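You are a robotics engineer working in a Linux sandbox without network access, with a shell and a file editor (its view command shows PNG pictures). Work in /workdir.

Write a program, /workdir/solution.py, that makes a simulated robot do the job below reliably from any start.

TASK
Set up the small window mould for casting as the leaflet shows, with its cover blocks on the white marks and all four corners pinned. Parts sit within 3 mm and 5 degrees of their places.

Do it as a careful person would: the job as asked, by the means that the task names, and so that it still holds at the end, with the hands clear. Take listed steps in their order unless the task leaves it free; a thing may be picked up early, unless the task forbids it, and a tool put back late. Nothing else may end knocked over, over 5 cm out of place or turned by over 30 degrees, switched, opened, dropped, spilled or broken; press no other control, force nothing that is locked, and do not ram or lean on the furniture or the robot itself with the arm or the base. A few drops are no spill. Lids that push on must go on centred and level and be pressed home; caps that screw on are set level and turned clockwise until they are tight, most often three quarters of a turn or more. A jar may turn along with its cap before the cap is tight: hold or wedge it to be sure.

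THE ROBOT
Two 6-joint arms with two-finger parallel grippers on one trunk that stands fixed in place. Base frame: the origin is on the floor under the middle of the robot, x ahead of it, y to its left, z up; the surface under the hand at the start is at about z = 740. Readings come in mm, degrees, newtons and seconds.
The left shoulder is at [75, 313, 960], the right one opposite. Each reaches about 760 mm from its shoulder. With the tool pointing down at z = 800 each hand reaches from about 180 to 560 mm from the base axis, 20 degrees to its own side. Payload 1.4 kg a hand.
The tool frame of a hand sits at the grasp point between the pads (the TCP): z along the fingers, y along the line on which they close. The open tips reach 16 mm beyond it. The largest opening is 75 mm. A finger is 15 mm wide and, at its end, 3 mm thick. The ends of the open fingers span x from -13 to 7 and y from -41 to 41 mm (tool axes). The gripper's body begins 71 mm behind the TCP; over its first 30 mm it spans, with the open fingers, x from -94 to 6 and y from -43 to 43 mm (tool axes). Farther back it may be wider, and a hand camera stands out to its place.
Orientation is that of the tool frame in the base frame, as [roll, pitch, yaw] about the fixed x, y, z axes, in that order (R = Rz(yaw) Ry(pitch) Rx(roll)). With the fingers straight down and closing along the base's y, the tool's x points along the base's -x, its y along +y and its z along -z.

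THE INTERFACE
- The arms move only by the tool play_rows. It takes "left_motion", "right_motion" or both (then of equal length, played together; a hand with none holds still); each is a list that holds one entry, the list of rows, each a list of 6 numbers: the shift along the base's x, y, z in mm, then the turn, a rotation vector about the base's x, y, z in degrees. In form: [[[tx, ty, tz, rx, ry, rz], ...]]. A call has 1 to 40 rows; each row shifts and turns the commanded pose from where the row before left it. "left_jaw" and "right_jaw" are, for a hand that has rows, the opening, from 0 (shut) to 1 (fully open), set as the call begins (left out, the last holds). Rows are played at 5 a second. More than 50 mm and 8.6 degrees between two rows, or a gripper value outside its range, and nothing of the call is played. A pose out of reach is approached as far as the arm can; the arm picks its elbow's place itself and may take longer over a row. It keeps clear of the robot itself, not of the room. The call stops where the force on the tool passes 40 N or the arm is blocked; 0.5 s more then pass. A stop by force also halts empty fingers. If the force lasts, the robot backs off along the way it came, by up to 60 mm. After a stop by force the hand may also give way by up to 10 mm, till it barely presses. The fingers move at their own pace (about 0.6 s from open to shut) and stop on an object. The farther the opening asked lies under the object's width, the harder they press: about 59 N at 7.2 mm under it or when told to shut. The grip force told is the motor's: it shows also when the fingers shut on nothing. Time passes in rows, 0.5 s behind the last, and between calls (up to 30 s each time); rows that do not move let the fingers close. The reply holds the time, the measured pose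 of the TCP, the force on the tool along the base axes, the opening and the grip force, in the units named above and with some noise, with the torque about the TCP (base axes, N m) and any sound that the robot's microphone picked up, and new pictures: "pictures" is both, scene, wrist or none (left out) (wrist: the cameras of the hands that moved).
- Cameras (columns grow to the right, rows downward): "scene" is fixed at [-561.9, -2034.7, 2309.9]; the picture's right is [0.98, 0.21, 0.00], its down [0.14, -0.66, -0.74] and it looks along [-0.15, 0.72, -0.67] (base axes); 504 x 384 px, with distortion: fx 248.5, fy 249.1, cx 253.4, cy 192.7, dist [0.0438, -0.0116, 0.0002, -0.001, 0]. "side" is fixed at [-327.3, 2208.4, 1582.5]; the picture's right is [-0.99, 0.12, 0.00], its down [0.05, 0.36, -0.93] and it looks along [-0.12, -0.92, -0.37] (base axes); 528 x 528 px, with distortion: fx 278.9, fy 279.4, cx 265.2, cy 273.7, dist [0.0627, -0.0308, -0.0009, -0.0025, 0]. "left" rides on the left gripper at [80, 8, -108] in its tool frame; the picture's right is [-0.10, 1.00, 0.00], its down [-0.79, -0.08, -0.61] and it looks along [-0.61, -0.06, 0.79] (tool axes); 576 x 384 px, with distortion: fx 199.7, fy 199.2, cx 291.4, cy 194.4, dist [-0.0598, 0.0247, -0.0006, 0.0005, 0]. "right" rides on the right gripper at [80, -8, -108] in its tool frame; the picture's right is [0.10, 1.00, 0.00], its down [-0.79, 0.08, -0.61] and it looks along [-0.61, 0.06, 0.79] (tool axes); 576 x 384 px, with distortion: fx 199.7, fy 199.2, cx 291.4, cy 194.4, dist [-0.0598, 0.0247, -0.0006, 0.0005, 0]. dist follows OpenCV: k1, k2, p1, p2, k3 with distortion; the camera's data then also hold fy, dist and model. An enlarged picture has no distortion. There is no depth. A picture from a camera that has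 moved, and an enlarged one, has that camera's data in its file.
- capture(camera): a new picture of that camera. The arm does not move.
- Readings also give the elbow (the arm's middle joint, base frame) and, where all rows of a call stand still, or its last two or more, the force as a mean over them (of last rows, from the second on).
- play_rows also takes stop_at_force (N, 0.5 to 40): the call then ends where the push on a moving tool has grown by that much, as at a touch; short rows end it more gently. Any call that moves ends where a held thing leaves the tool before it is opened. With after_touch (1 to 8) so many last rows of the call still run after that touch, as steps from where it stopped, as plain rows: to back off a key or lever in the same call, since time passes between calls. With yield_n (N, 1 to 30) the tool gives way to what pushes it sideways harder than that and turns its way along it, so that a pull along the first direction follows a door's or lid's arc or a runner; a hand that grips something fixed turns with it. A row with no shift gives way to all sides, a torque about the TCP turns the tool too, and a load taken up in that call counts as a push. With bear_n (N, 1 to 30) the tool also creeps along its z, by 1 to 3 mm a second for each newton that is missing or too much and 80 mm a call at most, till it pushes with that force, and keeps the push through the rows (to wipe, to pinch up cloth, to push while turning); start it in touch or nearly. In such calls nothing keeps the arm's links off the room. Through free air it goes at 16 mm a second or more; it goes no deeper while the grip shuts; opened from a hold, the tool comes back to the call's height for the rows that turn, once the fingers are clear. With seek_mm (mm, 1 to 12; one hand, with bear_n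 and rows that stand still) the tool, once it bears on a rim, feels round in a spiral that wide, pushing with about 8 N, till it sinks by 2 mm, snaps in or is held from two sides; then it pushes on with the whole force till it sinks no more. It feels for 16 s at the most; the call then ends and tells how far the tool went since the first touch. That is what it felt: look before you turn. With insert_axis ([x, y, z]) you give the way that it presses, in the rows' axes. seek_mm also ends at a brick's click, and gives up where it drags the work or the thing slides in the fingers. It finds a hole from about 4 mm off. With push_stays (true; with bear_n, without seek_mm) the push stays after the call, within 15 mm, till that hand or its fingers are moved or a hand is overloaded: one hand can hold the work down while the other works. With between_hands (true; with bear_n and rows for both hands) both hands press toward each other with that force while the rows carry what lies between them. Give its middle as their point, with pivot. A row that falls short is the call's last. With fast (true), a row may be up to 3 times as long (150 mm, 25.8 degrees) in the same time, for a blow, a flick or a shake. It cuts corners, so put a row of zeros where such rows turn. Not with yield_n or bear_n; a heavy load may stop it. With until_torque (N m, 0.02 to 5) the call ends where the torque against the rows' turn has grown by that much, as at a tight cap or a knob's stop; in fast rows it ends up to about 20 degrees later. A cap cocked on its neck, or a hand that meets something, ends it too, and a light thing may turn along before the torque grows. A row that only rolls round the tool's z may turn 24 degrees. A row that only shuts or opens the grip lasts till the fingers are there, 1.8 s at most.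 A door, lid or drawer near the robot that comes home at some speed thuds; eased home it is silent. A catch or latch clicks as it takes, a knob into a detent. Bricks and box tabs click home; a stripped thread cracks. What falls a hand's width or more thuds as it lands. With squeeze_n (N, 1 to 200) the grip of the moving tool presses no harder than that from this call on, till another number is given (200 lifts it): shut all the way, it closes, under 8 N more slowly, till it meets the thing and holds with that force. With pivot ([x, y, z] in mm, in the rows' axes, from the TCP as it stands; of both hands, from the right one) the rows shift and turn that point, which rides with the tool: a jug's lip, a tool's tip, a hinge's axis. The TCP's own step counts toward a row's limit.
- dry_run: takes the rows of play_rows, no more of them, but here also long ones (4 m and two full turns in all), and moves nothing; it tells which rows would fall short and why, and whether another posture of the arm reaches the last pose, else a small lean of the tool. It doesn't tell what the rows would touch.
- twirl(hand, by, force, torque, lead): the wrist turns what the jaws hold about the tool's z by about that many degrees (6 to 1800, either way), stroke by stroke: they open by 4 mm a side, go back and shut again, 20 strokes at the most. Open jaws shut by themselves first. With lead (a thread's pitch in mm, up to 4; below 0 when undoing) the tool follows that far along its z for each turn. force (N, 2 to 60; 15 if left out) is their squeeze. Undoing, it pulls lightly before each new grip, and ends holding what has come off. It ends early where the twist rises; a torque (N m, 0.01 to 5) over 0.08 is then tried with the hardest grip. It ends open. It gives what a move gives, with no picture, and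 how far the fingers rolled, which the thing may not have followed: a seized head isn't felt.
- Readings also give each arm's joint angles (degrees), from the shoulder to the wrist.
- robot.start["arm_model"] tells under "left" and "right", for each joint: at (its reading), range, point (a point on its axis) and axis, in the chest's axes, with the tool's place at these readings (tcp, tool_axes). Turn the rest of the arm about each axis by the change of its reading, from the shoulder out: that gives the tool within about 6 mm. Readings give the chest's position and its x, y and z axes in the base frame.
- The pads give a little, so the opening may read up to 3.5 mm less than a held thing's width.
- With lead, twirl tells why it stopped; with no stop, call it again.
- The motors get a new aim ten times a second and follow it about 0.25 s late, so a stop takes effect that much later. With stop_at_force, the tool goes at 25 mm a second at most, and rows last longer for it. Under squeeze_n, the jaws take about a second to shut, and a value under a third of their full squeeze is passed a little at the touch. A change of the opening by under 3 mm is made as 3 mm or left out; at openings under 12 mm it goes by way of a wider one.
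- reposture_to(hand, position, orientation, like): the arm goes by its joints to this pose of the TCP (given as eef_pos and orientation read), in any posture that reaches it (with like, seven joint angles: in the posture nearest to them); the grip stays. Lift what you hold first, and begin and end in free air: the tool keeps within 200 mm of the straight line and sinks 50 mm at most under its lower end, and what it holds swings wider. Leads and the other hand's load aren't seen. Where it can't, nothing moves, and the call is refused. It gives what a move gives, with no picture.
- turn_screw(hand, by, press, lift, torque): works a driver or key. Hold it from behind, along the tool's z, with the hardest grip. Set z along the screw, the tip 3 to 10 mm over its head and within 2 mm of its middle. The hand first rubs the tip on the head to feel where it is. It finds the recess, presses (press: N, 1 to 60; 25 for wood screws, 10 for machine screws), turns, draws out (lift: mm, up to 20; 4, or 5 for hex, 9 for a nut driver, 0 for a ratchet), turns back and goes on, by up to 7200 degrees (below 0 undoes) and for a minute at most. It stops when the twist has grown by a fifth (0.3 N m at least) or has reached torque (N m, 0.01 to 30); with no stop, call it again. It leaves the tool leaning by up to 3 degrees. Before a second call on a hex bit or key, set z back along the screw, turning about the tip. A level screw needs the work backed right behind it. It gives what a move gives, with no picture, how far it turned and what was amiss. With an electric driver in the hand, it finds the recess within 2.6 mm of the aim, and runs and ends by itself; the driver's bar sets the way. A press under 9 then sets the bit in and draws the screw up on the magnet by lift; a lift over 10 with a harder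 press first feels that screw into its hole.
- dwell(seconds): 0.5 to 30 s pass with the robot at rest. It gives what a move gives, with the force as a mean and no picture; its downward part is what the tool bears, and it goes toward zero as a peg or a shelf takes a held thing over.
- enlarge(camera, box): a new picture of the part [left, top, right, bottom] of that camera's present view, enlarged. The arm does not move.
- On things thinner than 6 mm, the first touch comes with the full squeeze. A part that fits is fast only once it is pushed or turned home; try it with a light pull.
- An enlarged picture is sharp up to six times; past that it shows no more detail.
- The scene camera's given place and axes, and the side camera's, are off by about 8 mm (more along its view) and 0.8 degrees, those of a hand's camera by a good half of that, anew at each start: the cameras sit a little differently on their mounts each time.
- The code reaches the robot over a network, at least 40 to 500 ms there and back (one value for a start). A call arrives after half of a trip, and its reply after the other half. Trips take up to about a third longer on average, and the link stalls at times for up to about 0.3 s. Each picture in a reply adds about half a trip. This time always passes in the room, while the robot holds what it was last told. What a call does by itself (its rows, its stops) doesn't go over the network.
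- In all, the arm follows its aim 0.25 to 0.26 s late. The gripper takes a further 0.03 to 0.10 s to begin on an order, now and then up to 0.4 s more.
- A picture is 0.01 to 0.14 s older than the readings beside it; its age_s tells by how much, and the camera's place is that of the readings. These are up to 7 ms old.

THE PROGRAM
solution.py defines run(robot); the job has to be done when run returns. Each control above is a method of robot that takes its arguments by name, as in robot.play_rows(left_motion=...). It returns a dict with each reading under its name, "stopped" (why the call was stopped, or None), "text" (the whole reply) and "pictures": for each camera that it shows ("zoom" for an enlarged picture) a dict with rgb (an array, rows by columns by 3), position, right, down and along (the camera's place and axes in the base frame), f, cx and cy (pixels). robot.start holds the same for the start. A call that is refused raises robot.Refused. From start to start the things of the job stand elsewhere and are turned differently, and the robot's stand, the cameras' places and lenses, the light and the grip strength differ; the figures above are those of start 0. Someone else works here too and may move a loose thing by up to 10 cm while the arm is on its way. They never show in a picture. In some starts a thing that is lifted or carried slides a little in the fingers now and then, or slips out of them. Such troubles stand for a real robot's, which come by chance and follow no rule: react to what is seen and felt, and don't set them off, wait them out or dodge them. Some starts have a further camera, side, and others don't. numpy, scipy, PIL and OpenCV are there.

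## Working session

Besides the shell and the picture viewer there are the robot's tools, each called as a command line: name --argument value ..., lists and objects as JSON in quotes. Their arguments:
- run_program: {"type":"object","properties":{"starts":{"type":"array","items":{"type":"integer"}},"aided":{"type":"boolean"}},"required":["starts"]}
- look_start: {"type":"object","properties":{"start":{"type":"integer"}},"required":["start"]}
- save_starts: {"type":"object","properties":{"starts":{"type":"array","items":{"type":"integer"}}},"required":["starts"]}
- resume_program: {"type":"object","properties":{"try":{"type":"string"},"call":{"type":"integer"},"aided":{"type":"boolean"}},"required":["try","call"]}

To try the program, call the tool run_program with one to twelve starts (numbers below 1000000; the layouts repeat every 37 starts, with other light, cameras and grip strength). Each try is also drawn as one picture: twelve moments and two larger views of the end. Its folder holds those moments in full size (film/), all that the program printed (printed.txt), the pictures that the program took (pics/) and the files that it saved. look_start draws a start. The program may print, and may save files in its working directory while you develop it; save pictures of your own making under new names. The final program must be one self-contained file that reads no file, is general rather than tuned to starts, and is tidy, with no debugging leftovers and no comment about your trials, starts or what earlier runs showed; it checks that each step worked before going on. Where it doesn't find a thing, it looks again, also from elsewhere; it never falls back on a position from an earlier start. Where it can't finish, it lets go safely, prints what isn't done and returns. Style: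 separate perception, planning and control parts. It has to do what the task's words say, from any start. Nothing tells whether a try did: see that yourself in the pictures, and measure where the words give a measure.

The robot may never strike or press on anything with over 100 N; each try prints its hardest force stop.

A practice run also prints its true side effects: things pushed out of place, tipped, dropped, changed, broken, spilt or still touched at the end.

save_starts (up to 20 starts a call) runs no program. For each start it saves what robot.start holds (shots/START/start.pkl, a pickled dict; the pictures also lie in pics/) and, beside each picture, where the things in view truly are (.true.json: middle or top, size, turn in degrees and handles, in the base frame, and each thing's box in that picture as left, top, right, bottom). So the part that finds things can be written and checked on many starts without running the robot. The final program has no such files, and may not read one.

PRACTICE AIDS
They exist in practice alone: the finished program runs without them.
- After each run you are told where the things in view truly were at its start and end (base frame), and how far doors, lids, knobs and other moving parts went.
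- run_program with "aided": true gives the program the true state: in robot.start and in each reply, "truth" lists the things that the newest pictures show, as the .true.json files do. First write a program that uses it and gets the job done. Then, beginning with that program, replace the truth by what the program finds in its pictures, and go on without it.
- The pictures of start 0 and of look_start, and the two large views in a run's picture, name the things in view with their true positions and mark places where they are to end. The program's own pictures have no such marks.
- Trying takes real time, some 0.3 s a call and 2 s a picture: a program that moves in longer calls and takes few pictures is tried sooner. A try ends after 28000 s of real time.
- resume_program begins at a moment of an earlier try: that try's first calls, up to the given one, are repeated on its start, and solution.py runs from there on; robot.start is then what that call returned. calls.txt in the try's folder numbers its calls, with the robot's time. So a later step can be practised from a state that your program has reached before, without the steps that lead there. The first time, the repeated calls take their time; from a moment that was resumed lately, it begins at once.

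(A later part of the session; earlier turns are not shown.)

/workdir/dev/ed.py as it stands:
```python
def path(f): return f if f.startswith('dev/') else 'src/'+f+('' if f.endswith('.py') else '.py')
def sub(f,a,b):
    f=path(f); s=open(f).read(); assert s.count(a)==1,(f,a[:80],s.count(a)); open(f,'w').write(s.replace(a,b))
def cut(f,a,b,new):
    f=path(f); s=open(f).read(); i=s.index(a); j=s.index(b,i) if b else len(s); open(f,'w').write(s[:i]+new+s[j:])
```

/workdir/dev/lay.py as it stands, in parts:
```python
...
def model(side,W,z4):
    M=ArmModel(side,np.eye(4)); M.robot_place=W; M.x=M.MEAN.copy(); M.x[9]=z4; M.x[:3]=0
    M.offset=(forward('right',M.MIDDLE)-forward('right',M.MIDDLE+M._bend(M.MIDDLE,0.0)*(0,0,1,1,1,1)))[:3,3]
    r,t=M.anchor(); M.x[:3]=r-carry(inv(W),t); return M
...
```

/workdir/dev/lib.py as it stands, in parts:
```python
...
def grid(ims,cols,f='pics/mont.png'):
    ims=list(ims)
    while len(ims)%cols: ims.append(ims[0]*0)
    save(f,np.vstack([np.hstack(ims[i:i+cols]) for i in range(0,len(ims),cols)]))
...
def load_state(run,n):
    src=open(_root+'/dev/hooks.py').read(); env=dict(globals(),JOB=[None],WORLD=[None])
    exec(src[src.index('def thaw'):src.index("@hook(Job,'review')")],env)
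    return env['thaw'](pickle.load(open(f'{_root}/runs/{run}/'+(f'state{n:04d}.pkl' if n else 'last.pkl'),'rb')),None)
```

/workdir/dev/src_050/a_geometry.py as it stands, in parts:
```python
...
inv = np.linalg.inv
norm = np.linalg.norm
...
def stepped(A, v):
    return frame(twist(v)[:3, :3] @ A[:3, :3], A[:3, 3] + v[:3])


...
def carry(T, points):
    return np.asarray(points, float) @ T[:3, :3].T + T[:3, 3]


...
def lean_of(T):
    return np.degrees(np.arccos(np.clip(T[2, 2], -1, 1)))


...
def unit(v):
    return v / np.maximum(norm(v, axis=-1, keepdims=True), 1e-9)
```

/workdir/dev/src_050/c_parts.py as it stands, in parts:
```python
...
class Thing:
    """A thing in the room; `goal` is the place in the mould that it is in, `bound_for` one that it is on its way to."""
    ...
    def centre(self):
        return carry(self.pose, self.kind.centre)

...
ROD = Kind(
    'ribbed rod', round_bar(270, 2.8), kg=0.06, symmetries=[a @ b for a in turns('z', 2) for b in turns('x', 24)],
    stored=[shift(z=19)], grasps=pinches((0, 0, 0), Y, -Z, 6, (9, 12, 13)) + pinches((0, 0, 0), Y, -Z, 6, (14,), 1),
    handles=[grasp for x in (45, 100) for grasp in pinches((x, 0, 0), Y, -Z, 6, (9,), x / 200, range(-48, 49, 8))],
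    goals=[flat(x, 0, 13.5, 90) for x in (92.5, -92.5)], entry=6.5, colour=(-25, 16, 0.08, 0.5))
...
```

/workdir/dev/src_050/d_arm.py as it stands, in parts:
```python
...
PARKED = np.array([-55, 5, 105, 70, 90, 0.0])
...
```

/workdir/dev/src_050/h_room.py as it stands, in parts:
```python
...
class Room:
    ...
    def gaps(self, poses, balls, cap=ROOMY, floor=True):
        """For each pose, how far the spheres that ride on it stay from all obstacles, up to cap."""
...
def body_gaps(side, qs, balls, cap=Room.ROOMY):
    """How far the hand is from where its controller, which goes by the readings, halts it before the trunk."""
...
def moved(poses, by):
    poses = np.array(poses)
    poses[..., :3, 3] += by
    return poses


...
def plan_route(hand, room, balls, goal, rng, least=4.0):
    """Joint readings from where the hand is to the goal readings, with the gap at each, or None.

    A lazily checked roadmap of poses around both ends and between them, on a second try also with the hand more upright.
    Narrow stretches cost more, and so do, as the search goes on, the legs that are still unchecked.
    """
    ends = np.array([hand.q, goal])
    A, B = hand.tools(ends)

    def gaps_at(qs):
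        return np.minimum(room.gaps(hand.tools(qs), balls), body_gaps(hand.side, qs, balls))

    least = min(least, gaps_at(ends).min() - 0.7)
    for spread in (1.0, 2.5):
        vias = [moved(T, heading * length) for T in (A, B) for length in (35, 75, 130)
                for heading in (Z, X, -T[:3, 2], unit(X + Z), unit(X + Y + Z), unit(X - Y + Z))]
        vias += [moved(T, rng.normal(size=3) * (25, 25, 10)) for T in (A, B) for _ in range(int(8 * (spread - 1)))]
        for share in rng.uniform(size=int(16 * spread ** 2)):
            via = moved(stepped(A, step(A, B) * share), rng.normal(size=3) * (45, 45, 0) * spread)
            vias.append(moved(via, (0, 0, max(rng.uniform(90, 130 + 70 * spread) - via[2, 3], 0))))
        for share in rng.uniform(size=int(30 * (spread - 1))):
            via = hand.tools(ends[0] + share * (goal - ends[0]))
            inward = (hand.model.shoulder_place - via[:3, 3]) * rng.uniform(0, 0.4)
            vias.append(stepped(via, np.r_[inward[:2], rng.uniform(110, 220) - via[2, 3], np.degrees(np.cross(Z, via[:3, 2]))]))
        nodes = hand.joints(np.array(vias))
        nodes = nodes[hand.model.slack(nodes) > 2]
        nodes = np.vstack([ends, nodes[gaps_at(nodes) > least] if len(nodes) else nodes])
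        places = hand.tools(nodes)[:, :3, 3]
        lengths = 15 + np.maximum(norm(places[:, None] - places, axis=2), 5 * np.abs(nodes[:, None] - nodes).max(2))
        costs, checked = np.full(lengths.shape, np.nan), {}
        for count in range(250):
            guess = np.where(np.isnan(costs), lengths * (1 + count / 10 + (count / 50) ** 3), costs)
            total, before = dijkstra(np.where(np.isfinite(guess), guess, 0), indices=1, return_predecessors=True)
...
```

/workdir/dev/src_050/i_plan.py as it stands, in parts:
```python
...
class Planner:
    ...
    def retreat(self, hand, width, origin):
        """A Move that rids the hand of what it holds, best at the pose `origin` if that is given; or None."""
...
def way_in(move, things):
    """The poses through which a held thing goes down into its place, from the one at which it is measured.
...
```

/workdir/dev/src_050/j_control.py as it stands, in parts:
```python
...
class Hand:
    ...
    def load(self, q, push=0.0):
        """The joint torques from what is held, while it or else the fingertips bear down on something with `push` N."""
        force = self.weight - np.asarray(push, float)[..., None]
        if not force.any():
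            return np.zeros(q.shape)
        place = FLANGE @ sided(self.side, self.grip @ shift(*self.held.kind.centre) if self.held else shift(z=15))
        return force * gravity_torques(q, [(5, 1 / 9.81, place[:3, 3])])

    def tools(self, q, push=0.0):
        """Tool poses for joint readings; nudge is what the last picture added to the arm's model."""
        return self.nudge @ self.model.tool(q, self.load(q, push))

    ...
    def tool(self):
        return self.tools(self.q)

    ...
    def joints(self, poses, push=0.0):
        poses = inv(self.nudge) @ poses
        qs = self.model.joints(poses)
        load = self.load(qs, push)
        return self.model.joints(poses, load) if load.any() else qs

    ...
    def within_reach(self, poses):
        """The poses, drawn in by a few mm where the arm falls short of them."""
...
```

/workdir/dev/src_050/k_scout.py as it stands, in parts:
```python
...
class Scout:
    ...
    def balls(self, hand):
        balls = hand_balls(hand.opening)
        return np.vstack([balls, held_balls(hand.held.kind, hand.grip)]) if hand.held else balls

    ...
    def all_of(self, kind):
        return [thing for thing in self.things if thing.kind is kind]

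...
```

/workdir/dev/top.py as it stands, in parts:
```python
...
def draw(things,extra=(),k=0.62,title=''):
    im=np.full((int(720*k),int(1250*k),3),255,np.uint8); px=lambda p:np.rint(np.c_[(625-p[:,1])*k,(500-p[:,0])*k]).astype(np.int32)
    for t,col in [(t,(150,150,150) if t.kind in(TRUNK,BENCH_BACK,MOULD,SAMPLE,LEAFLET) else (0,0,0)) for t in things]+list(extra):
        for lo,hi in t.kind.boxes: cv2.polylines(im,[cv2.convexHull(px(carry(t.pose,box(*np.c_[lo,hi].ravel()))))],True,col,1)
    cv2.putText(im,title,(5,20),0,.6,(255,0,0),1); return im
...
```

```bash
cd /workdir && cat src/c_parts.py | sed -n 1,170p; cat dev/top.py dev/p1.py dev/t3.py
```

```text
def mirrored(solids, axes='xy'):
    flips = itertools.product(*[(1, -1) if axis in axes else (1,) for axis in 'xyz'])
    return [solid * flip for flip in flips for solid in solids]


def turns(axis, count):
    return [frame(rot(axis, 360 * i / count)) for i in range(count)]


Grasp = collections.namedtuple('Grasp', 'tool width rough cost')
Grasp.__doc__ = """The tool's pose in a thing's frame and the thing's width there. A rough grasp may turn the thing in the jaws."""
JAW_PLAY = 9.0
LEVEL = np.eye(3)


def pinches(point, across, down, width, depths, cost=0.0, leans=range(-54, 55, 6), rough=False):
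    """Grasps that close along `across` on a point, which lies `depth` from the TCP towards the fingertips.

    A shallower hold costs more.
    """
    upright = np.c_[np.cross(across, down), across, down]
    return [Grasp(frame(upright @ rot('y', lean), point) @ shift(0.5, 0, -depth), width, rough, cost + depth / 10)
            for lean, depth in itertools.product(leans, depths)]


class Kind:
    """What is known beforehand about one kind of thing.

    rests are its poses on a level surface at z = 0, the usual one first; after a fall it may be in one of `lies`.
    stored is its pose in its holder. painted is the part of its shape that has its colour and on which it rests.
    handles are further grasps, by which it can be dragged, used as a rake or taken up after a fall.
    goals are its places in the mould; from `entry` above them it first meets the mould, and `press` N seat it.
    colour is (hue, hue's half width, least and most saturation) against the bench's wood, see Shot.tint.
    """

    def __init__(self, name, shape, hull=None, kg=0.0, centre=(0, 0, 0), symmetries=(IDENTITY,), rests=(LEVEL,), falls=(),
                 stored=(), grasps=(), handles=(), goals=(), entry=0.0, press=0.0, squeeze=200, colour=None, painted=None):
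        self.name, self.shape, self.kg, self.centre, self.colour = name, shape, kg, np.array(centre, float), colour
        self.boxes = np.array([(solid.min(0), solid.max(0)) for solid in hull or shape.solids])
        self.symmetries, self.stored, self.painted = np.array(symmetries), list(stored), painted or shape
        self.lies = [frame(R, (0, 0, -(self.painted.corners @ R[2]).min())) for R in (*rests, *falls)]
        self.rests = self.lies[:len(rests)]
        self.middle = (self.painted.corners.min(0) + self.painted.corners.max(0)) / 2
        self.grasps, self.goals, self.entry, self.press, self.squeeze = list(grasps), list(goals), entry, press, squeeze
        self.handles = list(handles)
        self.radius = norm(shape.corners - self.centre, axis=1).max()
        self.small = self.radius < 50
        self.axes = np.eye(3) if len(symmetries) < 24 else np.eye(3)[[np.ptp(shape.corners, axis=0).argmax()]]
        self.outline = shape.points[np.unique((shape.points / max(self.radius / 12, 4)).round(), axis=0, return_index=True)[1]]


class Thing:
    """A thing in the room; `goal` is the place in the mould that it is in, `bound_for` one that it is on its way to."""

    def __init__(self, kind, pose):
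        self.kind, self.pose, self.goal, self.bound_for = kind, pose, None, None

    @property
    def centre(self):
        return carry(self.pose, self.kind.centre)

    @property
    def features(self):
        """Groups of points that tell best where the thing is: all of a small one, else its two ends."""
        points = self.kind.outline
        ends = [points] if self.kind.small else [points[side * points[:, 0] > points[:, 0].max() - 32] for side in (1, -1)]
        return [carry(self.pose, group) for group in ends]

    def misfit(self, pose):
        """By how many mm and degrees the thing is off a pose."""
        kind = self.kind
        cosines = ((kind.axes @ (pose @ kind.symmetries)[:, :3, :3].transpose(0, 2, 1)) * (kind.axes @ self.pose[:3, :3].T)).sum(2)
        off = carry(inv(pose), self.centre) - kind.centre
        return norm(off * (1, 0.5 if kind.shape.endless else 1, 0.6)), np.degrees(np.arccos(np.clip(cosines.min(1).max(), -1, 1)))


def mould_kind():
    """The pallet with its core. Its frame, on the plate's top with x away from the robot, is the world frame."""
    plate, ends = box(-149.8, 149.8, -184.8, 184.8, -4.6, 0), mirrored([box(-72.5, 72.5, 107.1, 110, 0, 31.9)], 'y')
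    notches = (-66, -22, 22, 66)
    lefts = [[(-110, 19.3), (-110, 31.9)]] + [[(y + 6.5, 19.3), (y + 6.5, 28.9), (y + 8.5, 31.9)] for y in notches]
    rights = [[(y - 6.5, 19.3), (y - 6.5, 28.9), (y - 8.5, 31.9)] for y in notches] + [[(110, 19.3), (110, 31.9)]]
    sides = [box(69.5, 72.5, -110, 110, 0, 19.3)] + [prism(a + b, 69.5, 72.5) for a, b in zip(lefts, rights)]
    post = np.vstack([box(59, 69, 96.5, 106.5, 0, 36), box(59, 65, 96.5, 102.5, 44, 44)[::2]])
    studs = mirrored([post, lathe(127.5, 110, [(0, 3.5), (11, 3.5), (16, 1.4)])])
    marks = [(x, y, 0.1) + np.array([(1, 1, 0), (1, -1, 0), (-1, -1, 0), (-1, 1, 0)]) * (16.1, 13.1, 0) for x, y in MARKS]
    return Kind('mould', Shape([plate] + ends + mirrored(sides, 'x') + studs, marks, spacing=1.5),
                hull=[plate] + ends + mirrored([box(69.5, 72.5, -110, 110, 0, 31.9)], 'x') + studs)


def round_bar(length, radius):
    return Shape([lathe(0, 0, [(-length / 2, radius), (length / 2, radius)])[:, [2, 0, 1]]], swell=0.3, endless=True)


X, Y, Z = np.eye(3)
TABLE, PLATE = -5.0, np.array([150, 185])
MARKS = np.array([(92.5, 100), (92.5, -100), (-92.5, -100), (-92.5, 100)])
MOULD = mould_kind()
TOPPLED = [rot('x', roll) for roll in (90, 60, 30, -45, -90)]

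BLOCK = Kind(
    'cover block', Shape(mirrored([prism([(14, 0), (0, 0), (13, 17), (7, 17), (0, 8.9)], -10, 10)], 'y')),
    hull=[box(-10, 10, -14, 14, 0, 17)], kg=0.02, centre=(0, 0, 8), symmetries=turns('z', 2),
    rests=[LEVEL, rot('y', 90), rot('x', -93.4), rot('x', 180)],
    grasps=[grasp for z in (8, 11) for y, across, width in ((0, X, 20), (8, X, 20), (-8, X, 20), (0, Y, 27))
            for grasp in pinches((0, y, z), across, -Z, width, (11.5, 13.5), abs(y) / 10)]
    + [grasp for y in (12, -12) for grasp in pinches((0, y, 12.5), X, -Z, 20, (13.5,), 1.6)]
    + [grasp for across, width in ((X, 20), (Y, 27))
       for grasp in pinches((0, 0, 8.5), across, Z, width, (12.5,), 0.5, range(-120, 121, 6))],
    goals=[flat(x, y, 0, 90) for x, y in MARKS], squeeze=20, colour=(139, 28, 0.035, 0.2))
ROD = Kind(
    'ribbed rod', round_bar(270, 2.8), kg=0.06, symmetries=[a @ b for a in turns('z', 2) for b in turns('x', 24)],
    stored=[shift(z=19)], grasps=pinches((0, 0, 0), Y, -Z, 6, (9, 12, 13)) + pinches((0, 0, 0), Y, -Z, 6, (14,), 1),
    handles=[grasp for x in (45, 100) for grasp in pinches((x, 0, 0), Y, -Z, 6, (9,), x / 200, range(-48, 49, 8))],
    goals=[flat(x, 0, 13.5, 90) for x in (92.5, -92.5)], entry=6.5, colour=(-25, 16, 0.08, 0.5))
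BAR = Kind(
    'grille bar', round_bar(200, 6), kg=0.178, symmetries=ROD.symmetries,
    stored=[shift(z=22)], grasps=pinches((0, 0, 0), Y, -Z, 12, (8, 12, 14)),
    goals=[flat(0, y, 25.4) for y in (66, 22, -22, -66)], entry=12.5, colour=(130, 22, 0.055, 0.3))
FRAME = Kind(
    'core frame', Shape(mirrored([box(-110, 110, 69.5, 72.5, 0, 18)], 'y') + mirrored([box(107, 110, -72.5, 72.5, 0, 18)], 'x')
                        + [box(-7.5, 7.5, -72.5, 72.5, 2.5, 18)]),
    kg=0.43, centre=(0, 0, 10.5), symmetries=turns('z', 2),
    grasps=[grasp for y in (0, 22, -22, 44, -44) for grasp in pinches((0, y, 14.5), X, -Z, 15, (5, 9, 12), abs(y) / 20)]
    + [grasp for x in (-22, 22) for grasp in pinches((x, 71, 11), Y, -Z, 3, (7,), 3, rough=True)],
    handles=[grasp for sign in (1, -1) for y in (0, 26, -26, 52, -52, 58, -58, 62, -62)
             for grasp in pinches((108.5, y, 11.5), sign * X, -Z, 3, (8, 12), leans=range(-52, 53, 2 if abs(y) > 55 else 4))]
    + [grasp for sign in (1, -1) for x in (-85, -35, 35, 85) for grasp in pinches((x, 71, 11), sign * Y, -Z, 3, (8,))],
    goals=[flat(0, 0, 31.9, 90)], entry=12.5, press=2, colour=(-86, 15, 0.11, 9))
BY_THE_FOOT = [grasp for across in (Z, -Z) for grasp in pinches((0, 16, 1.5), across, -Y, 3, (7, 11), 1, rough=True)]
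ASTRIDE = [grasp for sign in (1, -1) for x in (0, 45, -45)
           for y, across, down, width in ((13, rot('x', 26) @ Z, rot('x', 26) @ -Y, 58), (1.5, Z, Y, 52))
           for grasp in pinches((x, y, 26), sign * across, down, width, (2, 8), 2 + abs(x) / 25, range(-48, 49, 12), rough=True)]
LONG_WALL = Kind(
    'long wall', Shape([box(-176, 176, 0, 3, 0, 50), box(-176, 176, 0, 25, 0, 3)] + mirrored([box(151.3, 176, 0, 27, 47, 50)], 'x'),
                       bores=[(1, 110, 15, 0, 3, 4.4), (1, -110, 15, 0, 3, 4.4), (2, 164, 15, 47, 50, 4.7), (3, -164, 15, 47, 50, 4.7)]),
    kg=0.6, centre=(0, 5.7, 19), falls=TOPPLED, handles=ASTRIDE,
    grasps=[grasp for across in (Y, -Y) for grasp in pinches((0, 1.5, 41), across, -Z, 3, (2, 8, 12))] + BY_THE_FOOT,
    goals=[flat(112.5, 0, 0, -90), flat(-112.5, 0, 0, 90)], entry=16, press=2, colour=(125, 15, 0.16, 9))
SHORT_WALL = Kind(
    'short wall', Shape([box(-139.5, 139.5, 0, 26, 50, 53), box(-112, 112, 0, 3, 0, 50), box(-111, 111, 0, 26, 0, 3)],
                        bores=[(0, 127.5, 14, 50, 53, 4.6), (0, -127.5, 14, 50, 53, 4.6)]),
    kg=0.5, centre=(0, 7.8, 28), falls=TOPPLED, handles=ASTRIDE,
    grasps=[grasp for across in (Y, -Y) for grasp in pinches((0, 13, 51.5), across, -Z, 26, (2, 6, 10))] + BY_THE_FOOT,
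    goals=[flat(0, 150, 0, 0), flat(0, -150, 0, 180)], entry=50, press=2, colour=(-161, 18, 0.08, 9))
PIN_HEAD = lathe(0, 0, [(29.5, 8.85), (45.7, 8.85)])
PIN_LEANS = np.outer((1, -1), (8, 24, 36, 40, 44, 48, 52, 56, 62, 70, 80, 90, 100, 110, 118, 124, 130, 135, 140)).ravel()
PIN = Kind(
    'corner pin', Shape([PIN_HEAD, lathe(0, 0, [(0, 1.45), (8, 4), (29.5, 4)])], swell=0.3),
    kg=0.03, centre=(0, 0, 33), symmetries=turns('z', 24),
    rests=[rot('y', 90), rot('y', 180)], falls=[LEVEL], stored=[shift(z=4.5)],
    grasps=[grasp for depth, cost in ((10.5, 0), (12.5, 0.6), (14.5, 3)) for grasp in pinches((0, 0, 39.5), Y, -Z, 18, (depth,), cost, PIN_LEANS)]
    + [grasp for across in (Z, -Z) for grasp in pinches((0, 0, 22.85), across, X, 46, (11,), 3, rough=True)],
    goals=[flat(x, y, 23.5) for x in (127.5, -127.5) for y in (164, -164)], entry=29.5, press=7, squeeze=40,
    colour=(0, 11, 0.16, 9), painted=Shape([PIN_HEAD]))
WALLS = (LONG_WALL, SHORT_WALL)
STEPS = (BLOCK, ROD, BAR, FRAME, *WALLS, PIN)

RACK = Kind('bar rest', Shape(mirrored([box(62, 78, -110, 110, 0, 16)], 'x')),
            hull=mirrored([box(62, 78, -110, 110, 0, 23)], 'x') + [box(-62, 62, -84, 84, 0, 6)],
            centre=(0, 0, 8), symmetries=turns('z', 2), colour=(-56, 15, 0.06, 0.45))
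PIN_BLOCK = Kind('pin block', Shape([box(-42, 42, -42, 42, 0, 34)]), centre=(0, 0, 17), symmetries=turns('z', 4),
                 colour=(-60, 18, 0.06, 0.5))
TRUNK = Kind('trunk', Shape([box(-160, 160, -435, 435, 797, 858)], spacing=3),
             hull=[box(-160, 160, -435, 435, 797, 858), box(-70, 20, -50, 50, 858, 1500)]
             + mirrored([box(22, 98, 262, 338, 858, 915), box(10, 110, 250, 350, 915, 1000)], 'y'))
BACKDROP = Kind('sample window and leaflet', Shape([box(335, 700, -620, -280, TABLE, 46), box(388, 700, -130, 160, TABLE, 270)], spacing=50))
LEAFLET_SIDE = Kind('side of the leaflet stand', Shape([box(388, 700, -50, 50, TABLE, 270)], spacing=50),
                    hull=[box(388, 700, -130, 130, TABLE, 270)])
from lib import *
def draw(things,extra=(),k=0.62,title=''):
    im=np.full((int(720*k),int(1250*k),3),255,np.uint8); px=lambda p:np.rint(np.c_[(625-p[:,1])*k,(500-p[:,0])*k]).astype(np.int32)
    for t,col in [(t,(150,150,150) if t.kind in(TRUNK,BENCH_BACK,MOULD,SAMPLE,LEAFLET) else (0,0,0)) for t in things]+list(extra):
        for lo,hi in t.kind.boxes: cv2.polylines(im,[cv2.convexHull(px(carry(t.pose,box(*np.c_[lo,hi].ravel()))))],True,col,1)
    cv2.putText(im,title,(5,20),0,.6,(255,0,0),1); return im
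if __name__=='__main__':
    ims=[]
    for r in sys.argv[1:]:
        J=load_state(r,int(sorted(glob.glob(f'runs/{r}/state*'))[0][-8:-4])); ims.append(draw(J.things,title=r))
    grid(ims,2)
import sys; sys.path.insert(0,'dev')
from lib import *
class FakeHand:
    STIFFNESS=Hand.STIFFNESS; held=None; q=PARKED
    def __init__(s,m): s.model=m; s.side=m.side
def fake(things,hands):
    J=Scout.__new__(Scout); J.phantoms=[]; J.things,J.hands,J.rng,J.floor,J.is_bare=things,hands,np.random.default_rng(0),TABLE,lambda f:np.ones(f.shape[:2]); return J
def simulate(things,hands,steps=None):
    J=fake(things,hands); P=Planner(J); out=[]
    for k in STEPS:
        if str(STEPS.index(k)) not in (steps or os.environ.get('K','0123456')):
            for t,g in zip(J.all_of(k),k.goals): t.pose=g; t.goal=g
            continue
        line=k.name.split()[0][:5]+':'; t0=time.time()
        for _ in range(14):
            loose=[t for t in J.all_of(k) if t.goal is None]
            if not J.open_goals(k) or not loose: break
            m=P.next_move(k)
            if m is None:
                line+=' FAIL['+' '.join('%.0f,%.0f:%.1f'%(*t.centre[:2],Transport(J,t,[],0).awkwardness) for t in loose)+']'
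                for t,g in zip(loose,J.open_goals(k)): t.pose=g; t.goal=g
                break
            lean=lambda T:180-lean_of(T@m.grasp.tool)
            line+=f' {m.hand.side[0]}{m.risk:.1f}({lean(m.start):.0f},{lean(m.end):.0f})'+('HANDOVER' if m.onward else '*' if m.grasp.rough else '')+('' if m.thing.kind is k else m.thing.kind.name)+('' if m.goal is not None else '>%.0f,%.0f'%tuple(m.end[:2,3]))
            m=m.onward or m
            m.thing.pose=m.end; m.thing.goal=m.goal
        out.append(line+(f' {time.time()-t0:.0f}s' if time.time()-t0>5 else ''))
    return out
def scene(s):
    D=pickle.load(open(RUNS[s]+'/data.pkl','rb'))
    return [Thing(KINDS[n],P) for n,P in pickle.load(open(f'dev/found{s}.pkl','rb'))],[FakeHand(m) for m in models_of(D).values()]
if __name__=='__main__':
  for s in map(int,sys.argv[1:]): print(s,' | '.join(simulate(*scene(s))),flush=True)
from lib import *
import top
n=int(sorted(glob.glob('../runs/049_start90/state03*'))[1][-8:-4])
J=load_state('049_start90',n)
m=J.planner.next_move(ROD); H=m.hand; print(H.side,m.risk,m.stroke is not None, carry(inv(m.grasp.tool),[0,0,0]))
for h in J.hands: h.q=PARKED.copy(); h.nudge=np.eye(4)
H.held,H.grip,H.opening=m.thing,inv(m.grasp.tool),5
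m.thing.pose=m.start
T=shift(z=entry_of(m.thing)+HOVER)@m.start@m.grasp.tool; H.q=H.joints(T)
tools=way_along(m,H.grip); g=H.joints(H.within_reach(tools[0]))
room=J.room(H); b=J.balls(H)
print(H.q,g, room.gaps(H.tools(np.array([H.q,g])),b), body_gaps(H.side,np.array([H.q,g]),b))
for i in range(3):
    t=time.time(); r=plan_route(H,room,b,g,J.rng); print(r and (len(r[0]),r[1].min()),time.time()-t)
qs=np.linspace(H.q,g,12); print(room.gaps(H.tools(qs),b), body_gaps(H.side,qs,b))
grid([top.draw(J.things,[(Thing(ROD,P@H.grip),(255,0,0)) for P in H.tools(qs)])],1,'../pics/mont.png')
```

```bash
cd /workdir && export OMP_NUM_THREADS=1 && cat > dev/t10.py <<'EOF'
import sys; sys.path.insert(0,'dev')
from lib import *
import top
J=load_state('050_start127',0)
H=J.hands[0]; print(H.side,H.held.kind.name,H.q,H.tool[:3,3],180-lean_of(H.tool))
S=load_state('050_start127',321)
rod=min(S.all_of(ROD),key=lambda t:norm(t.centre[:2]-(-36,-375)))
H.held.pose=H.tool@H.grip
m=J.planner.retreat(H,6,rod.pose); print(m.risk,m.end[:3,3])
poses=way_in(m,J.things); tools=poses@inv(H.grip); g=H.joints(H.within_reach(tools[0]))
room=J.room(H); b=J.balls(H)
print(H.q,g, room.gaps(H.tools(np.array([H.q,g])),b), body_gaps(H.side,np.array([H.q,g]),b))
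for i in range(5):
    t=time.time(); r=plan_route(H,room,b,g,J.rng); print(r and (len(r[0]),r[1].min()),time.time()-t)
qs=np.linspace(H.q,g,12); print(room.gaps(H.tools(qs),b), body_gaps(H.side,qs,b))
grid([top.draw(J.things,[(Thing(ROD,P@H.grip),(255,0,0)) for P in H.tools(qs)])],1,'pics/mont.png')
print(J.planner.retreat(H,6,None))
EOF
python dev/t10.py; cat src/j_control.py
```

```text
# ============================================================================ control: one hand

class Trouble(Exception):
    """A step did not go as planned."""


class Hand:
    """Moves one arm and takes its pictures. Poses are true ones in the world; q are joint readings.

    The joints stick, so slow moves carry a dither that is just strong enough to free them.
    """

    DITHER, DITHER_PER_TORQUE = np.array([0.55, 0.35, -0.62, 0.46, 0.5, 0.38]), np.array([0, 0.095, 0, 0, 0, 0])
    STIFFNESS = np.array([1.4, 1.4, 1.4, 0.17, 0.17, 0.17])
    FULL_OPENING = 75.0

    def __init__(self, robot, side):
        self.robot, self.side = robot, side
        self.held, self.grip, self.held_width, self.nudge, self.wood = None, None, 0.0, np.eye(4), []
        self._read(robot.start)
        self.model = ArmModel(side, inv(self.reading) @ camera_pose(robot.start['pictures'][side]))
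        self.aim, self.bias, self.adrift, self.halts = self.reading, np.zeros(6), True, 0

    def _read(self, reply):
        turn = Rotation.from_euler('xyz', reply[self.side + '_orientation'], degrees=True)
        self.reading = frame(turn.as_matrix(), reply[self.side + '_eef_pos'])
        self.q, self.opening = backward(self.side, self.reading), reply[self.side + '_opening']
        self.posture = [float(angle) for angle in reply[self.side + '_joint angles']]
        self._place_held()
        return reply

    def _call(self, control, **arguments):
        try:
            return self._read(getattr(self.robot, control)(**arguments))
        except self.robot.Refused as refusal:
            self.aim, self.adrift = self.reading, True
            raise Trouble(f'the {self.side} arm refused: {refusal}') from None

    def _place_held(self):
        if self.held:
            self.held.pose = self.tool @ self.grip

    @property
    def weight(self):
        return 9.81 * self.held.kind.kg if self.held else 0.0

    def load(self, q, push=0.0):
        """The joint torques from what is held, while it or else the fingertips bear down on something with `push` N."""
        force = self.weight - np.asarray(push, float)[..., None]
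        if not force.any():
            return np.zeros(q.shape)
        place = FLANGE @ sided(self.side, self.grip @ shift(*self.held.kind.centre) if self.held else shift(z=15))
        return force * gravity_torques(q, [(5, 1 / 9.81, place[:3, 3])])

    def tools(self, q, push=0.0):
        """Tool poses for joint readings; nudge is what the last picture added to the arm's model."""
        return self.nudge @ self.model.tool(q, self.load(q, push))

    @property
    def tool(self):
        return self.tools(self.q)

    def believe(self, camera):
        """Takes the camera to be at this pose, for as long as the hand stays near."""
        self.nudge = camera @ inv(self.tool @ self.model.seat) @ self.nudge
        self._place_held()

    def joints(self, poses, push=0.0):
        poses = inv(self.nudge) @ poses
        qs = self.model.joints(poses)
        load = self.load(qs, push)
        return self.model.joints(poses, load) if load.any() else qs

    def reaches(self, poses, spare=0.5):
        return np.asarray(self.model.slack(self.joints(poses)) > spare)

    def within_reach(self, poses):
        """The poses, drawn in by a few mm where the arm falls short of them."""
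        for _ in range(4):
            short = ~self.reaches(poses)
            if not short.any():
                return poses
            poses = moved(poses, short[..., None] * unit(self.model.shoulder_place - poses[..., :3, 3]))
        raise Trouble(f'a pose is out of the {self.side} arm\'s reach')

    def _play(self, aims):
        """Sends the arm through joint aims, one row each, or several where a step is too long for a row."""
        rows = []
        for pose in forward(self.side, aims):
            for part in way(self.aim, pose, pace=34) if norm(step(self.aim, pose) * (1, 1, 1, 6, 6, 6)) > 48 else [pose]:
                row = step(self.aim, part).round(1)
                self.aim = stepped(self.aim, row)
                rows.append(row.tolist())
        for first in range(0, len(rows), 40):
            reply = self._call('play_rows', **{self.side + '_motion': [rows[first:first + 40]]})
            stopped = reply['stopped'] or ('out of reach' in reply['text'] and 'it does not get any farther')
            if stopped or (self.held and not self.still_holds()):
                self.aim, self.bias, self.adrift = self.reading, np.zeros(6), True
                raise Trouble(f'the {self.side} arm stopped: ' + (stopped or 'its fingers are empty'))

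    def _aims(self, qs, push=0.0):
        return qs + self.bias - self.load(qs, push) / self.STIFFNESS

    def _dithered(self, aims, strength, rest):
        """The aims, with `rest` more rows at the last, shaken by a dither that dies away at the end."""
        aims = np.vstack([aims, np.tile(aims[-1], (rest, 1))])
        strength = np.r_[strength * np.ones(len(aims) - rest), np.linspace(1.2, 0.8, rest - 2), 0.45, 0]
        torques = np.abs(gravity_torques(aims, LINK_MASSES) + self.load(aims))
        beat = (-1.0) ** np.arange(len(aims)) * strength
        return aims + beat[:, None] * (self.DITHER + self.DITHER_PER_TORQUE * torques)

    def resync(self):
        """Gives the arm, in free air, an absolute pose to hold, so that later rows add up from a known place."""
        aim = forward(self.side, self._aims(self.q))
        place, turn = aim[:3, 3].round(1), Rotation.from_matrix(aim[:3, :3]).as_euler('xyz', degrees=True).round(1)
        self._call('reposture_to', hand=self.side, position=place.tolist(), orientation=turn.tolist(), like=self.posture)
        self.aim, self.adrift, self.halts = frame(Rotation.from_euler('xyz', turn, degrees=True).as_matrix(), place), False, 0

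    def travel(self, qs, gaps, rest=3):
        """Follows a route, the slower the less room there is."""
        aims = np.vstack([backward(self.side, self.aim), self._aims(qs[1:])])
        sizes = stride(forward(self.side, aims), aims) + 1e-3
        pace = np.interp(np.minimum(gaps[1:], gaps[:-1]), (8, 15, 25), (4, 8, 22 if self.held else 32))
        way = np.cumsum(sizes) - sizes / 2
        pace = np.minimum(pace, 7 + 0.4 * np.minimum(way, sizes.sum() - way))
        pace = (pace + 0.4 * np.abs(way[:, None] - way)).min(1)
        clock = np.r_[0, np.cumsum(sizes / pace)]
        ticks = np.linspace(0, clock[-1], int(clock[-1]) + 2)[1:]
        rows = np.stack([np.interp(ticks, clock, column) for column in aims.T], 1)
        self._play(self._dithered(rows, np.interp(np.interp(ticks, clock[1:], pace), (8, 12), (1.1, 0)), rest))

    def glide(self, poses, push=0.0, rest=8, dither=1.2):
        """A slow move with one row for each pose."""
        qs = self.joints(self.within_reach(poses), push)
        self._play(self._dithered(self._aims(qs, push), dither, rest))

    def settle(self, pose, tolerance=0.9, tries=5):
        """Comes to rest at a pose close by, in free air. Returns what is left of the way there."""
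        pose = self.within_reach(pose)
        for attempt in range(tries):
            self.glide(pose[None], rest=13)
            self.bias = np.clip(self.bias + (self.joints(pose) - self.q) * (0.8 if attempt == 0 else 0.5), -1.5, 1.5)
            miss = step(self.tool, pose)
            if norm(miss[:3] * (1, 1, 0.6)) < tolerance and norm(miss[3:]) < tolerance / 2:
                break
        return miss

    def _stand_still(self, **options):
        return self._call('play_rows', **{self.side + '_motion': [[[0.0] * 6] * 2]}, **options)

    def set_jaw(self, width, squeeze=200):
        self._stand_still(squeeze_n=squeeze, **{self.side + '_jaw': min(width / self.FULL_OPENING, 1.0)})

    def close_on(self, thing, grasp):
        """Shuts the fingers. Tells whether they stand as they would on the thing, which then counts as held."""
        self.set_jaw(0, thing.kind.squeeze)
        if max(grasp.width * (0.55 if grasp.rough else 1) - 3.8, 1.0) < self.opening < grasp.width + 1.5 + 3 * grasp.rough:
            self.held, self.grip, self.held_width = thing, inv(grasp.tool), self.opening
            self._place_held()
        return self.held is not None

    def still_holds(self):
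        return self.opening > 0.4 * self.held_width

    def shoot(self, focus=()):
        """A Shot from here, with an enlarged picture of each group of points in focus."""
        pictures = [self._stand_still(pictures='wrist')['pictures'][self.side]]
        camera, view = self.tool @ self.model.seat, View(pictures[0])
        size = np.array([view.width, view.height])
        for points in focus:
            local = carry(inv(camera), points)
            pixels = view.project(local[view.shows(local)])
            if len(pixels):
                half = size / 2 * max(((np.ptp(pixels, axis=0) + 30) / size).max(), 0.22)
                middle = np.clip((pixels.min(0) + pixels.max(0)) / 2, half, size - half)
                if half[0] < 0.36 * size[0]:
                    corners = np.r_[middle - half, middle + half].round().astype(int).tolist()
                    pictures.append(self.robot.enlarge(camera=self.side, box=corners)['pictures']['zoom'])
        return Shot(pictures, camera, self.model.camera_spread(self.q), self.model.seat, self.opening)Traceback (most recent call last):
  File "/workdir/dev/t10.py", line 5, in <module>
    H=J.hands[0]; print(H.side,H.held.kind.name,H.q,H.tool[:3,3],180-lean_of(H.tool))
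                               ^^^^^^^^^^^
AttributeError: 'NoneType' object has no attribute 'kind'
```

```bash
cd /workdir && export OMP_NUM_THREADS=1 && grep -v "^    " runs/050_start127/log.txt | tail -12 | cut -c1-200; sed -n '/^MOVE 332/,/no place/p' runs/050_start127/log.txt | cut -c1-200; python - <<'EOF'
import pickle,numpy as np
np.set_printoptions(precision=1,suppress=True,linewidth=200)
D=pickle.load(open('runs/050_start127/data.pkl','rb'))
for c in D['calls']:
    if c['n']>=340: print(c['n'],c['side'],c['by'][-5:-1],c['q'],c['tool'][:3,3],c['force'])
EOF
```

```text
RECOVER 352 [('ribbed rod', False, 4.9), (None, False, 37.6)]
there is no place for the ribbed rod in the left hand
RECOVER 352 [('ribbed rod', False, 4.9), (None, False, 37.6)]
  lower 355 False [ 2.4 -1.3  2.8 -0.2 -0.8 -0. ]
Not done: 2 of 2 x ribbed rod
Not done: 4 of 4 x grille bar
Not done: 1 of 1 x core frame
Not done: 2 of 2 x long wall
Not done: 2 of 2 x short wall
Not done: 4 of 4 x corner pin
calls 358 t 1228.0 cpu 137 placed 4
wall {'reposture_to': 1, 'nreposture_to': 2, 'play_rows': 581, 'nplay_rows': 241, 'play_rowsP': 114, 'nplay_rowsP': 79, 'enlarge': 36, 'nenlarge': 36}
MOVE 332 ribbed rod left risk26.5 [ -36. -375.] lean38 -> [298. 267.] lean42 RAKE corner pin [321. 151.] by [-131.  -90.] grip[90.9  0.  49.7] askew0
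    settle 335 x1 [-0.5 -1.   3.7 -0.2 -0.3 -0.2]
    look 336 l free
      measure n135 sup0.93 sc-0 d[ 0.2  0.5 -0.  -0.   0.   0.2] sig[0.9 1.4 0.3] cam[-0.1 -0.2  0.1]
    settle 338 x2 [ 0.3 -0.2 -0.1  0.2  0.1  0.3]
  picked 341 opening 4.9
    settle 346 x1 [ 0.5 -1.2 -1.1 -0.  -0.1  0. ]
    look 347 l free
    settle 349 x2 [-0.1  0.1  8.8  0.1 -0.4 -0.1]
RECOVER 352 [('ribbed rod', False, 4.9), (None, False, 37.6)]
the left hand finds no free way
RECOVER 352 [('ribbed rod', False, 4.9), (None, False, 37.6)]
there is no place for the ribbed rod in the left hand
340 left ['take_hold', 'close_on', 'set_jaw', '_stand_still'] [  72.2   71.4   54.4   18.6  106.5 -103.6] [-137.8 -377.1   20.1] [1.4, -2.5, 0.3]
341 left ['carry_out', 'pick', 'glide', '_play'] [  72.1   69.4   54.3   21.3  106.7 -103.6] [-137.5 -374.4   35. ] [0.8, -3.3, -0.9]
342 left ['arrive', 'go', 'travel', '_play'] [ 45.   30.9  80.8  65.   91.2 -45.5] [-122.7  -47.8  164.2] [-3.0, 2.5, -1.6]
343 left ['arrive', 'go', 'travel', '_play'] [ 1.2 39.7 68.8 61.4 90.8 46.1] [ 31.9 161.5 156.1] [6.0, -0.7, 0.2]
344 left ['arrive', 'go', 'travel', '_play'] [-14.1  42.6  68.1  28.1  95.4  89. ] [177.5 321.8 194. ] [-7.4, -1.3, -1.4]
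345 left ['arrive', 'go', 'travel', '_play'] [-14.5  66.1  42.8  29.7  95.5  88.7] [238.2 342.4 114.1] [-7.8, -2.2, -1.2]
346 left ['arrive', 'settle', 'glide', '_play'] [-14.5  65.9  42.3  29.8  95.3  88.6] [239.7 342.5 118.9] [-4.7, -0.8, -1.2]
347 left ['look', 'shoot', '_stand_still'] [-14.6  66.   42.2  29.9  95.3  88.6] [239.6 343.7 118.7] [-4.3, -1.0, -0.3]
348 left ['rake', 'settle', 'glide', '_play'] [-14.5  65.6  43.1  29.4  95.5  88.6] [238.7 342.4 117.5] [3.3, 0.6, -1.1]
349 left ['rake', 'settle', 'glide', '_play'] [-14.4  66.8  42.7  28.9  95.5  88.8] [240.2 341.2 109. ] [9.2, 2.6, -0.9]
350 left ['carry_out', 'rake', 'glide', '_play'] [-12.8  60.   61.2  17.1  96.8  89.8] [220.6 321.8  87.3] [-1.6, 0.5, 0.8]
351 left ['carry_out', 'rake', 'glide', '_play'] [ -7.   37.  104.4  -2.3 100.6  94.2] [120.3 254.3  88.5] [-1.2, 0.8, 1.1]
352 left ['carry_out', 'rake', 'glide', '_play'] [ -7.3  31.7 105.4   1.7 100.   94.2] [111.3 254.  118. ] [-3.0, -0.2, -1.2]
353 left ['leave', 'lower', 'glide', '_play'] [ -7.3  36.2 107.   -4.9  99.7  94.4] [114.6 253.6  86.7] [0.6, -0.2, 0.5]
354 left ['leave', 'lower', 'glide', '_play'] [ -7.2  36.2 107.3  -4.6  99.9  94.6] [112.4 253.2  84.6] [-0.7, 0.6, 0.6]
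355 left ['leave', 'lower', 'glide', '_play'] [ -7.2  36.2 107.6  -5.5  99.8  94.4] [113.4 252.8  85.2] [1.1, 0.7, 0.2]
356 left ['leave', 'let_go', 'set_jaw', '_stand_still'] [ -7.2  36.2 107.6  -5.6  99.7  94.4] [113.6 253.2  85.6] [1.4, -1.0, -0.8]
357 left ['leave', 'let_go', 'glide', '_play'] [ -6.4  28.7 112.7  -3.3 100.3  95.2] [ 92.8 244.5 113.6] [-2.1, -1.0, -0.3]
358 left ['park', 'go', 'travel', '_play'] [-54.9   4.9 105.2  69.9  90.1   0.2] [-274.1  403.9  209.4] [0.3, -0.6, -2.0]
```

```bash
cd /workdir && export OMP_NUM_THREADS=1 && cat > dev/t10.py <<'EOF'
import sys; sys.path.insert(0,'dev')
from lib import *
import top
J=load_state('050_start127',321)
D=pickle.load(open('runs/050_start127/data.pkl','rb'))
H=J.hands[0]; J.hands[1].q=PARKED.copy()
rod=min(J.all_of(ROD),key=lambda t:norm(t.centre[:2]-(-36,-375)))
c=[c for c in D['calls'] if c['n']==352][0]; H.q=c['q']; H.opening=4.9; H.nudge=np.eye(4)
H.held,H.grip=rod,[d for d in D['shots'] if d['n']==347][0]['held'][1]
origin=[P for n,P,g in [d for d in D['shots'] if d['n']==336][0]['things'] if n=='ribbed rod' and norm(P[:2,3]-(-36,-375))<8][0]
H.held.pose=H.tool@H.grip
m=J.planner.retreat(H,6,origin); print(m.risk,m.end[:3,3])
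poses=way_in(m,J.things); tools=poses@inv(H.grip); g=H.joints(H.within_reach(tools[0]))
room=J.room(H); b=J.balls(H)
print(H.q,g, room.gaps(H.tools(np.array([H.q,g])),b), body_gaps(H.side,np.array([H.q,g]),b))
for i in range(5):
    t=time.time(); r=plan_route(H,room,b,g,J.rng); print(r and (len(r[0]),r[1].min()),time.time()-t)
qs=np.linspace(H.q,g,12); print(room.gaps(H.tools(qs),b), body_gaps(H.side,qs,b))
grid([top.draw(J.things,[(Thing(ROD,P@H.grip),(255,0,0)) for P in H.tools(qs)])],1,'pics/mont.png')
m=J.planner.retreat(H,6,None); print(m and (m.risk,m.end[:3,3]))
EOF
python dev/t10.py
```

```text
-0.4280609409412011 [ -35.68 -374.51   14.  ]
[ -7.26  31.74 105.44   1.69  99.96  94.19] [  72.32   69.05   54.41   20.96  106.62 -103.67] [34.  16.7] [34.   30.59]
(217, np.float64(5.785523414611816)) 3.0769965648651123
None 4.090436697006226
None 3.7515666484832764
(204, np.float64(5.103893756866455)) 3.8005125522613525
None 4.004932641983032
[  34.    -23.69  -75.38 -114.89 -138.79 -145.48 -135.34 -110.7   -75.5   -34.89    0.99   16.7 ] [34.   34.   34.   34.   34.   34.   34.   34.   34.   34.   34.   30.59]
None
```

```bash
cd /workdir && export OMP_NUM_THREADS=1 && cat > dev/ee.py <<'EOF'
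from ed import *
sub('h_room','''        for share in rng.uniform(size=int(30 * (spread - 1))):
            via = hand.tools(ends[0] + share * (goal - ends[0]))
            inward = (hand.model.shoulder_place - via[:3, 3]) * rng.uniform(0, 0.4)
            vias.append(stepped(via, np.r_[inward[:2], rng.uniform(110, 220) - via[2, 3], np.degrees(np.cross(Z, via[:3, 2]))]))
''','''        for share, upright in itertools.product(rng.uniform(size=int(20 * (spread - 1))), (True, False)):
            via = hand.tools(ends[0] + share * (goal - ends[0]))
            inward = (hand.model.shoulder_place - via[:3, 3]) * rng.uniform(0, 0.4)
            up = via[:3, :3] @ (-Z if upright else unit(A[2, :3] + share * (B[2, :3] - A[2, :3])))
            via = stepped(via, np.r_[inward[:2], 0, np.degrees(np.cross(up, Z))])
            vias.append(moved(via, Z * (rng.uniform(70, 190) - carry(via, balls[:, :3])[:, 2].min())))
''')
sub('h_room','for spread in (1.0, 2.5):','for spread in (1.0, 2.5, 3.0):')
sub('h_room','''between them, on a second try also with the hand more upright.
''','''between them; on later tries also with the hand upright
    or tilted as it is at the ends.
''')
EOF
python dev/ee.py && python dev/t10.py
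```

```text
-0.4280609409412011 [ -35.68 -374.51   14.  ]
[ -7.26  31.74 105.44   1.69  99.96  94.19] [  72.32   69.05   54.41   20.96  106.62 -103.67] [34.  16.7] [34.   30.59]
(159, np.float64(7.159326076507568)) 2.362710952758789
(192, np.float64(9.966404914855957)) 3.5808897018432617
(193, np.float64(10.64366340637207)) 3.2793238162994385
(178, np.float64(4.552826881408691)) 2.8184149265289307
(166, np.float64(14.6889009475708)) 2.260401725769043
[  34.    -23.69  -75.38 -114.89 -138.79 -145.48 -135.34 -110.7   -75.5   -34.89    0.99   16.7 ] [34.   34.   34.   34.   34.   34.   34.   34.   34.   34.   34.   30.59]
None
```

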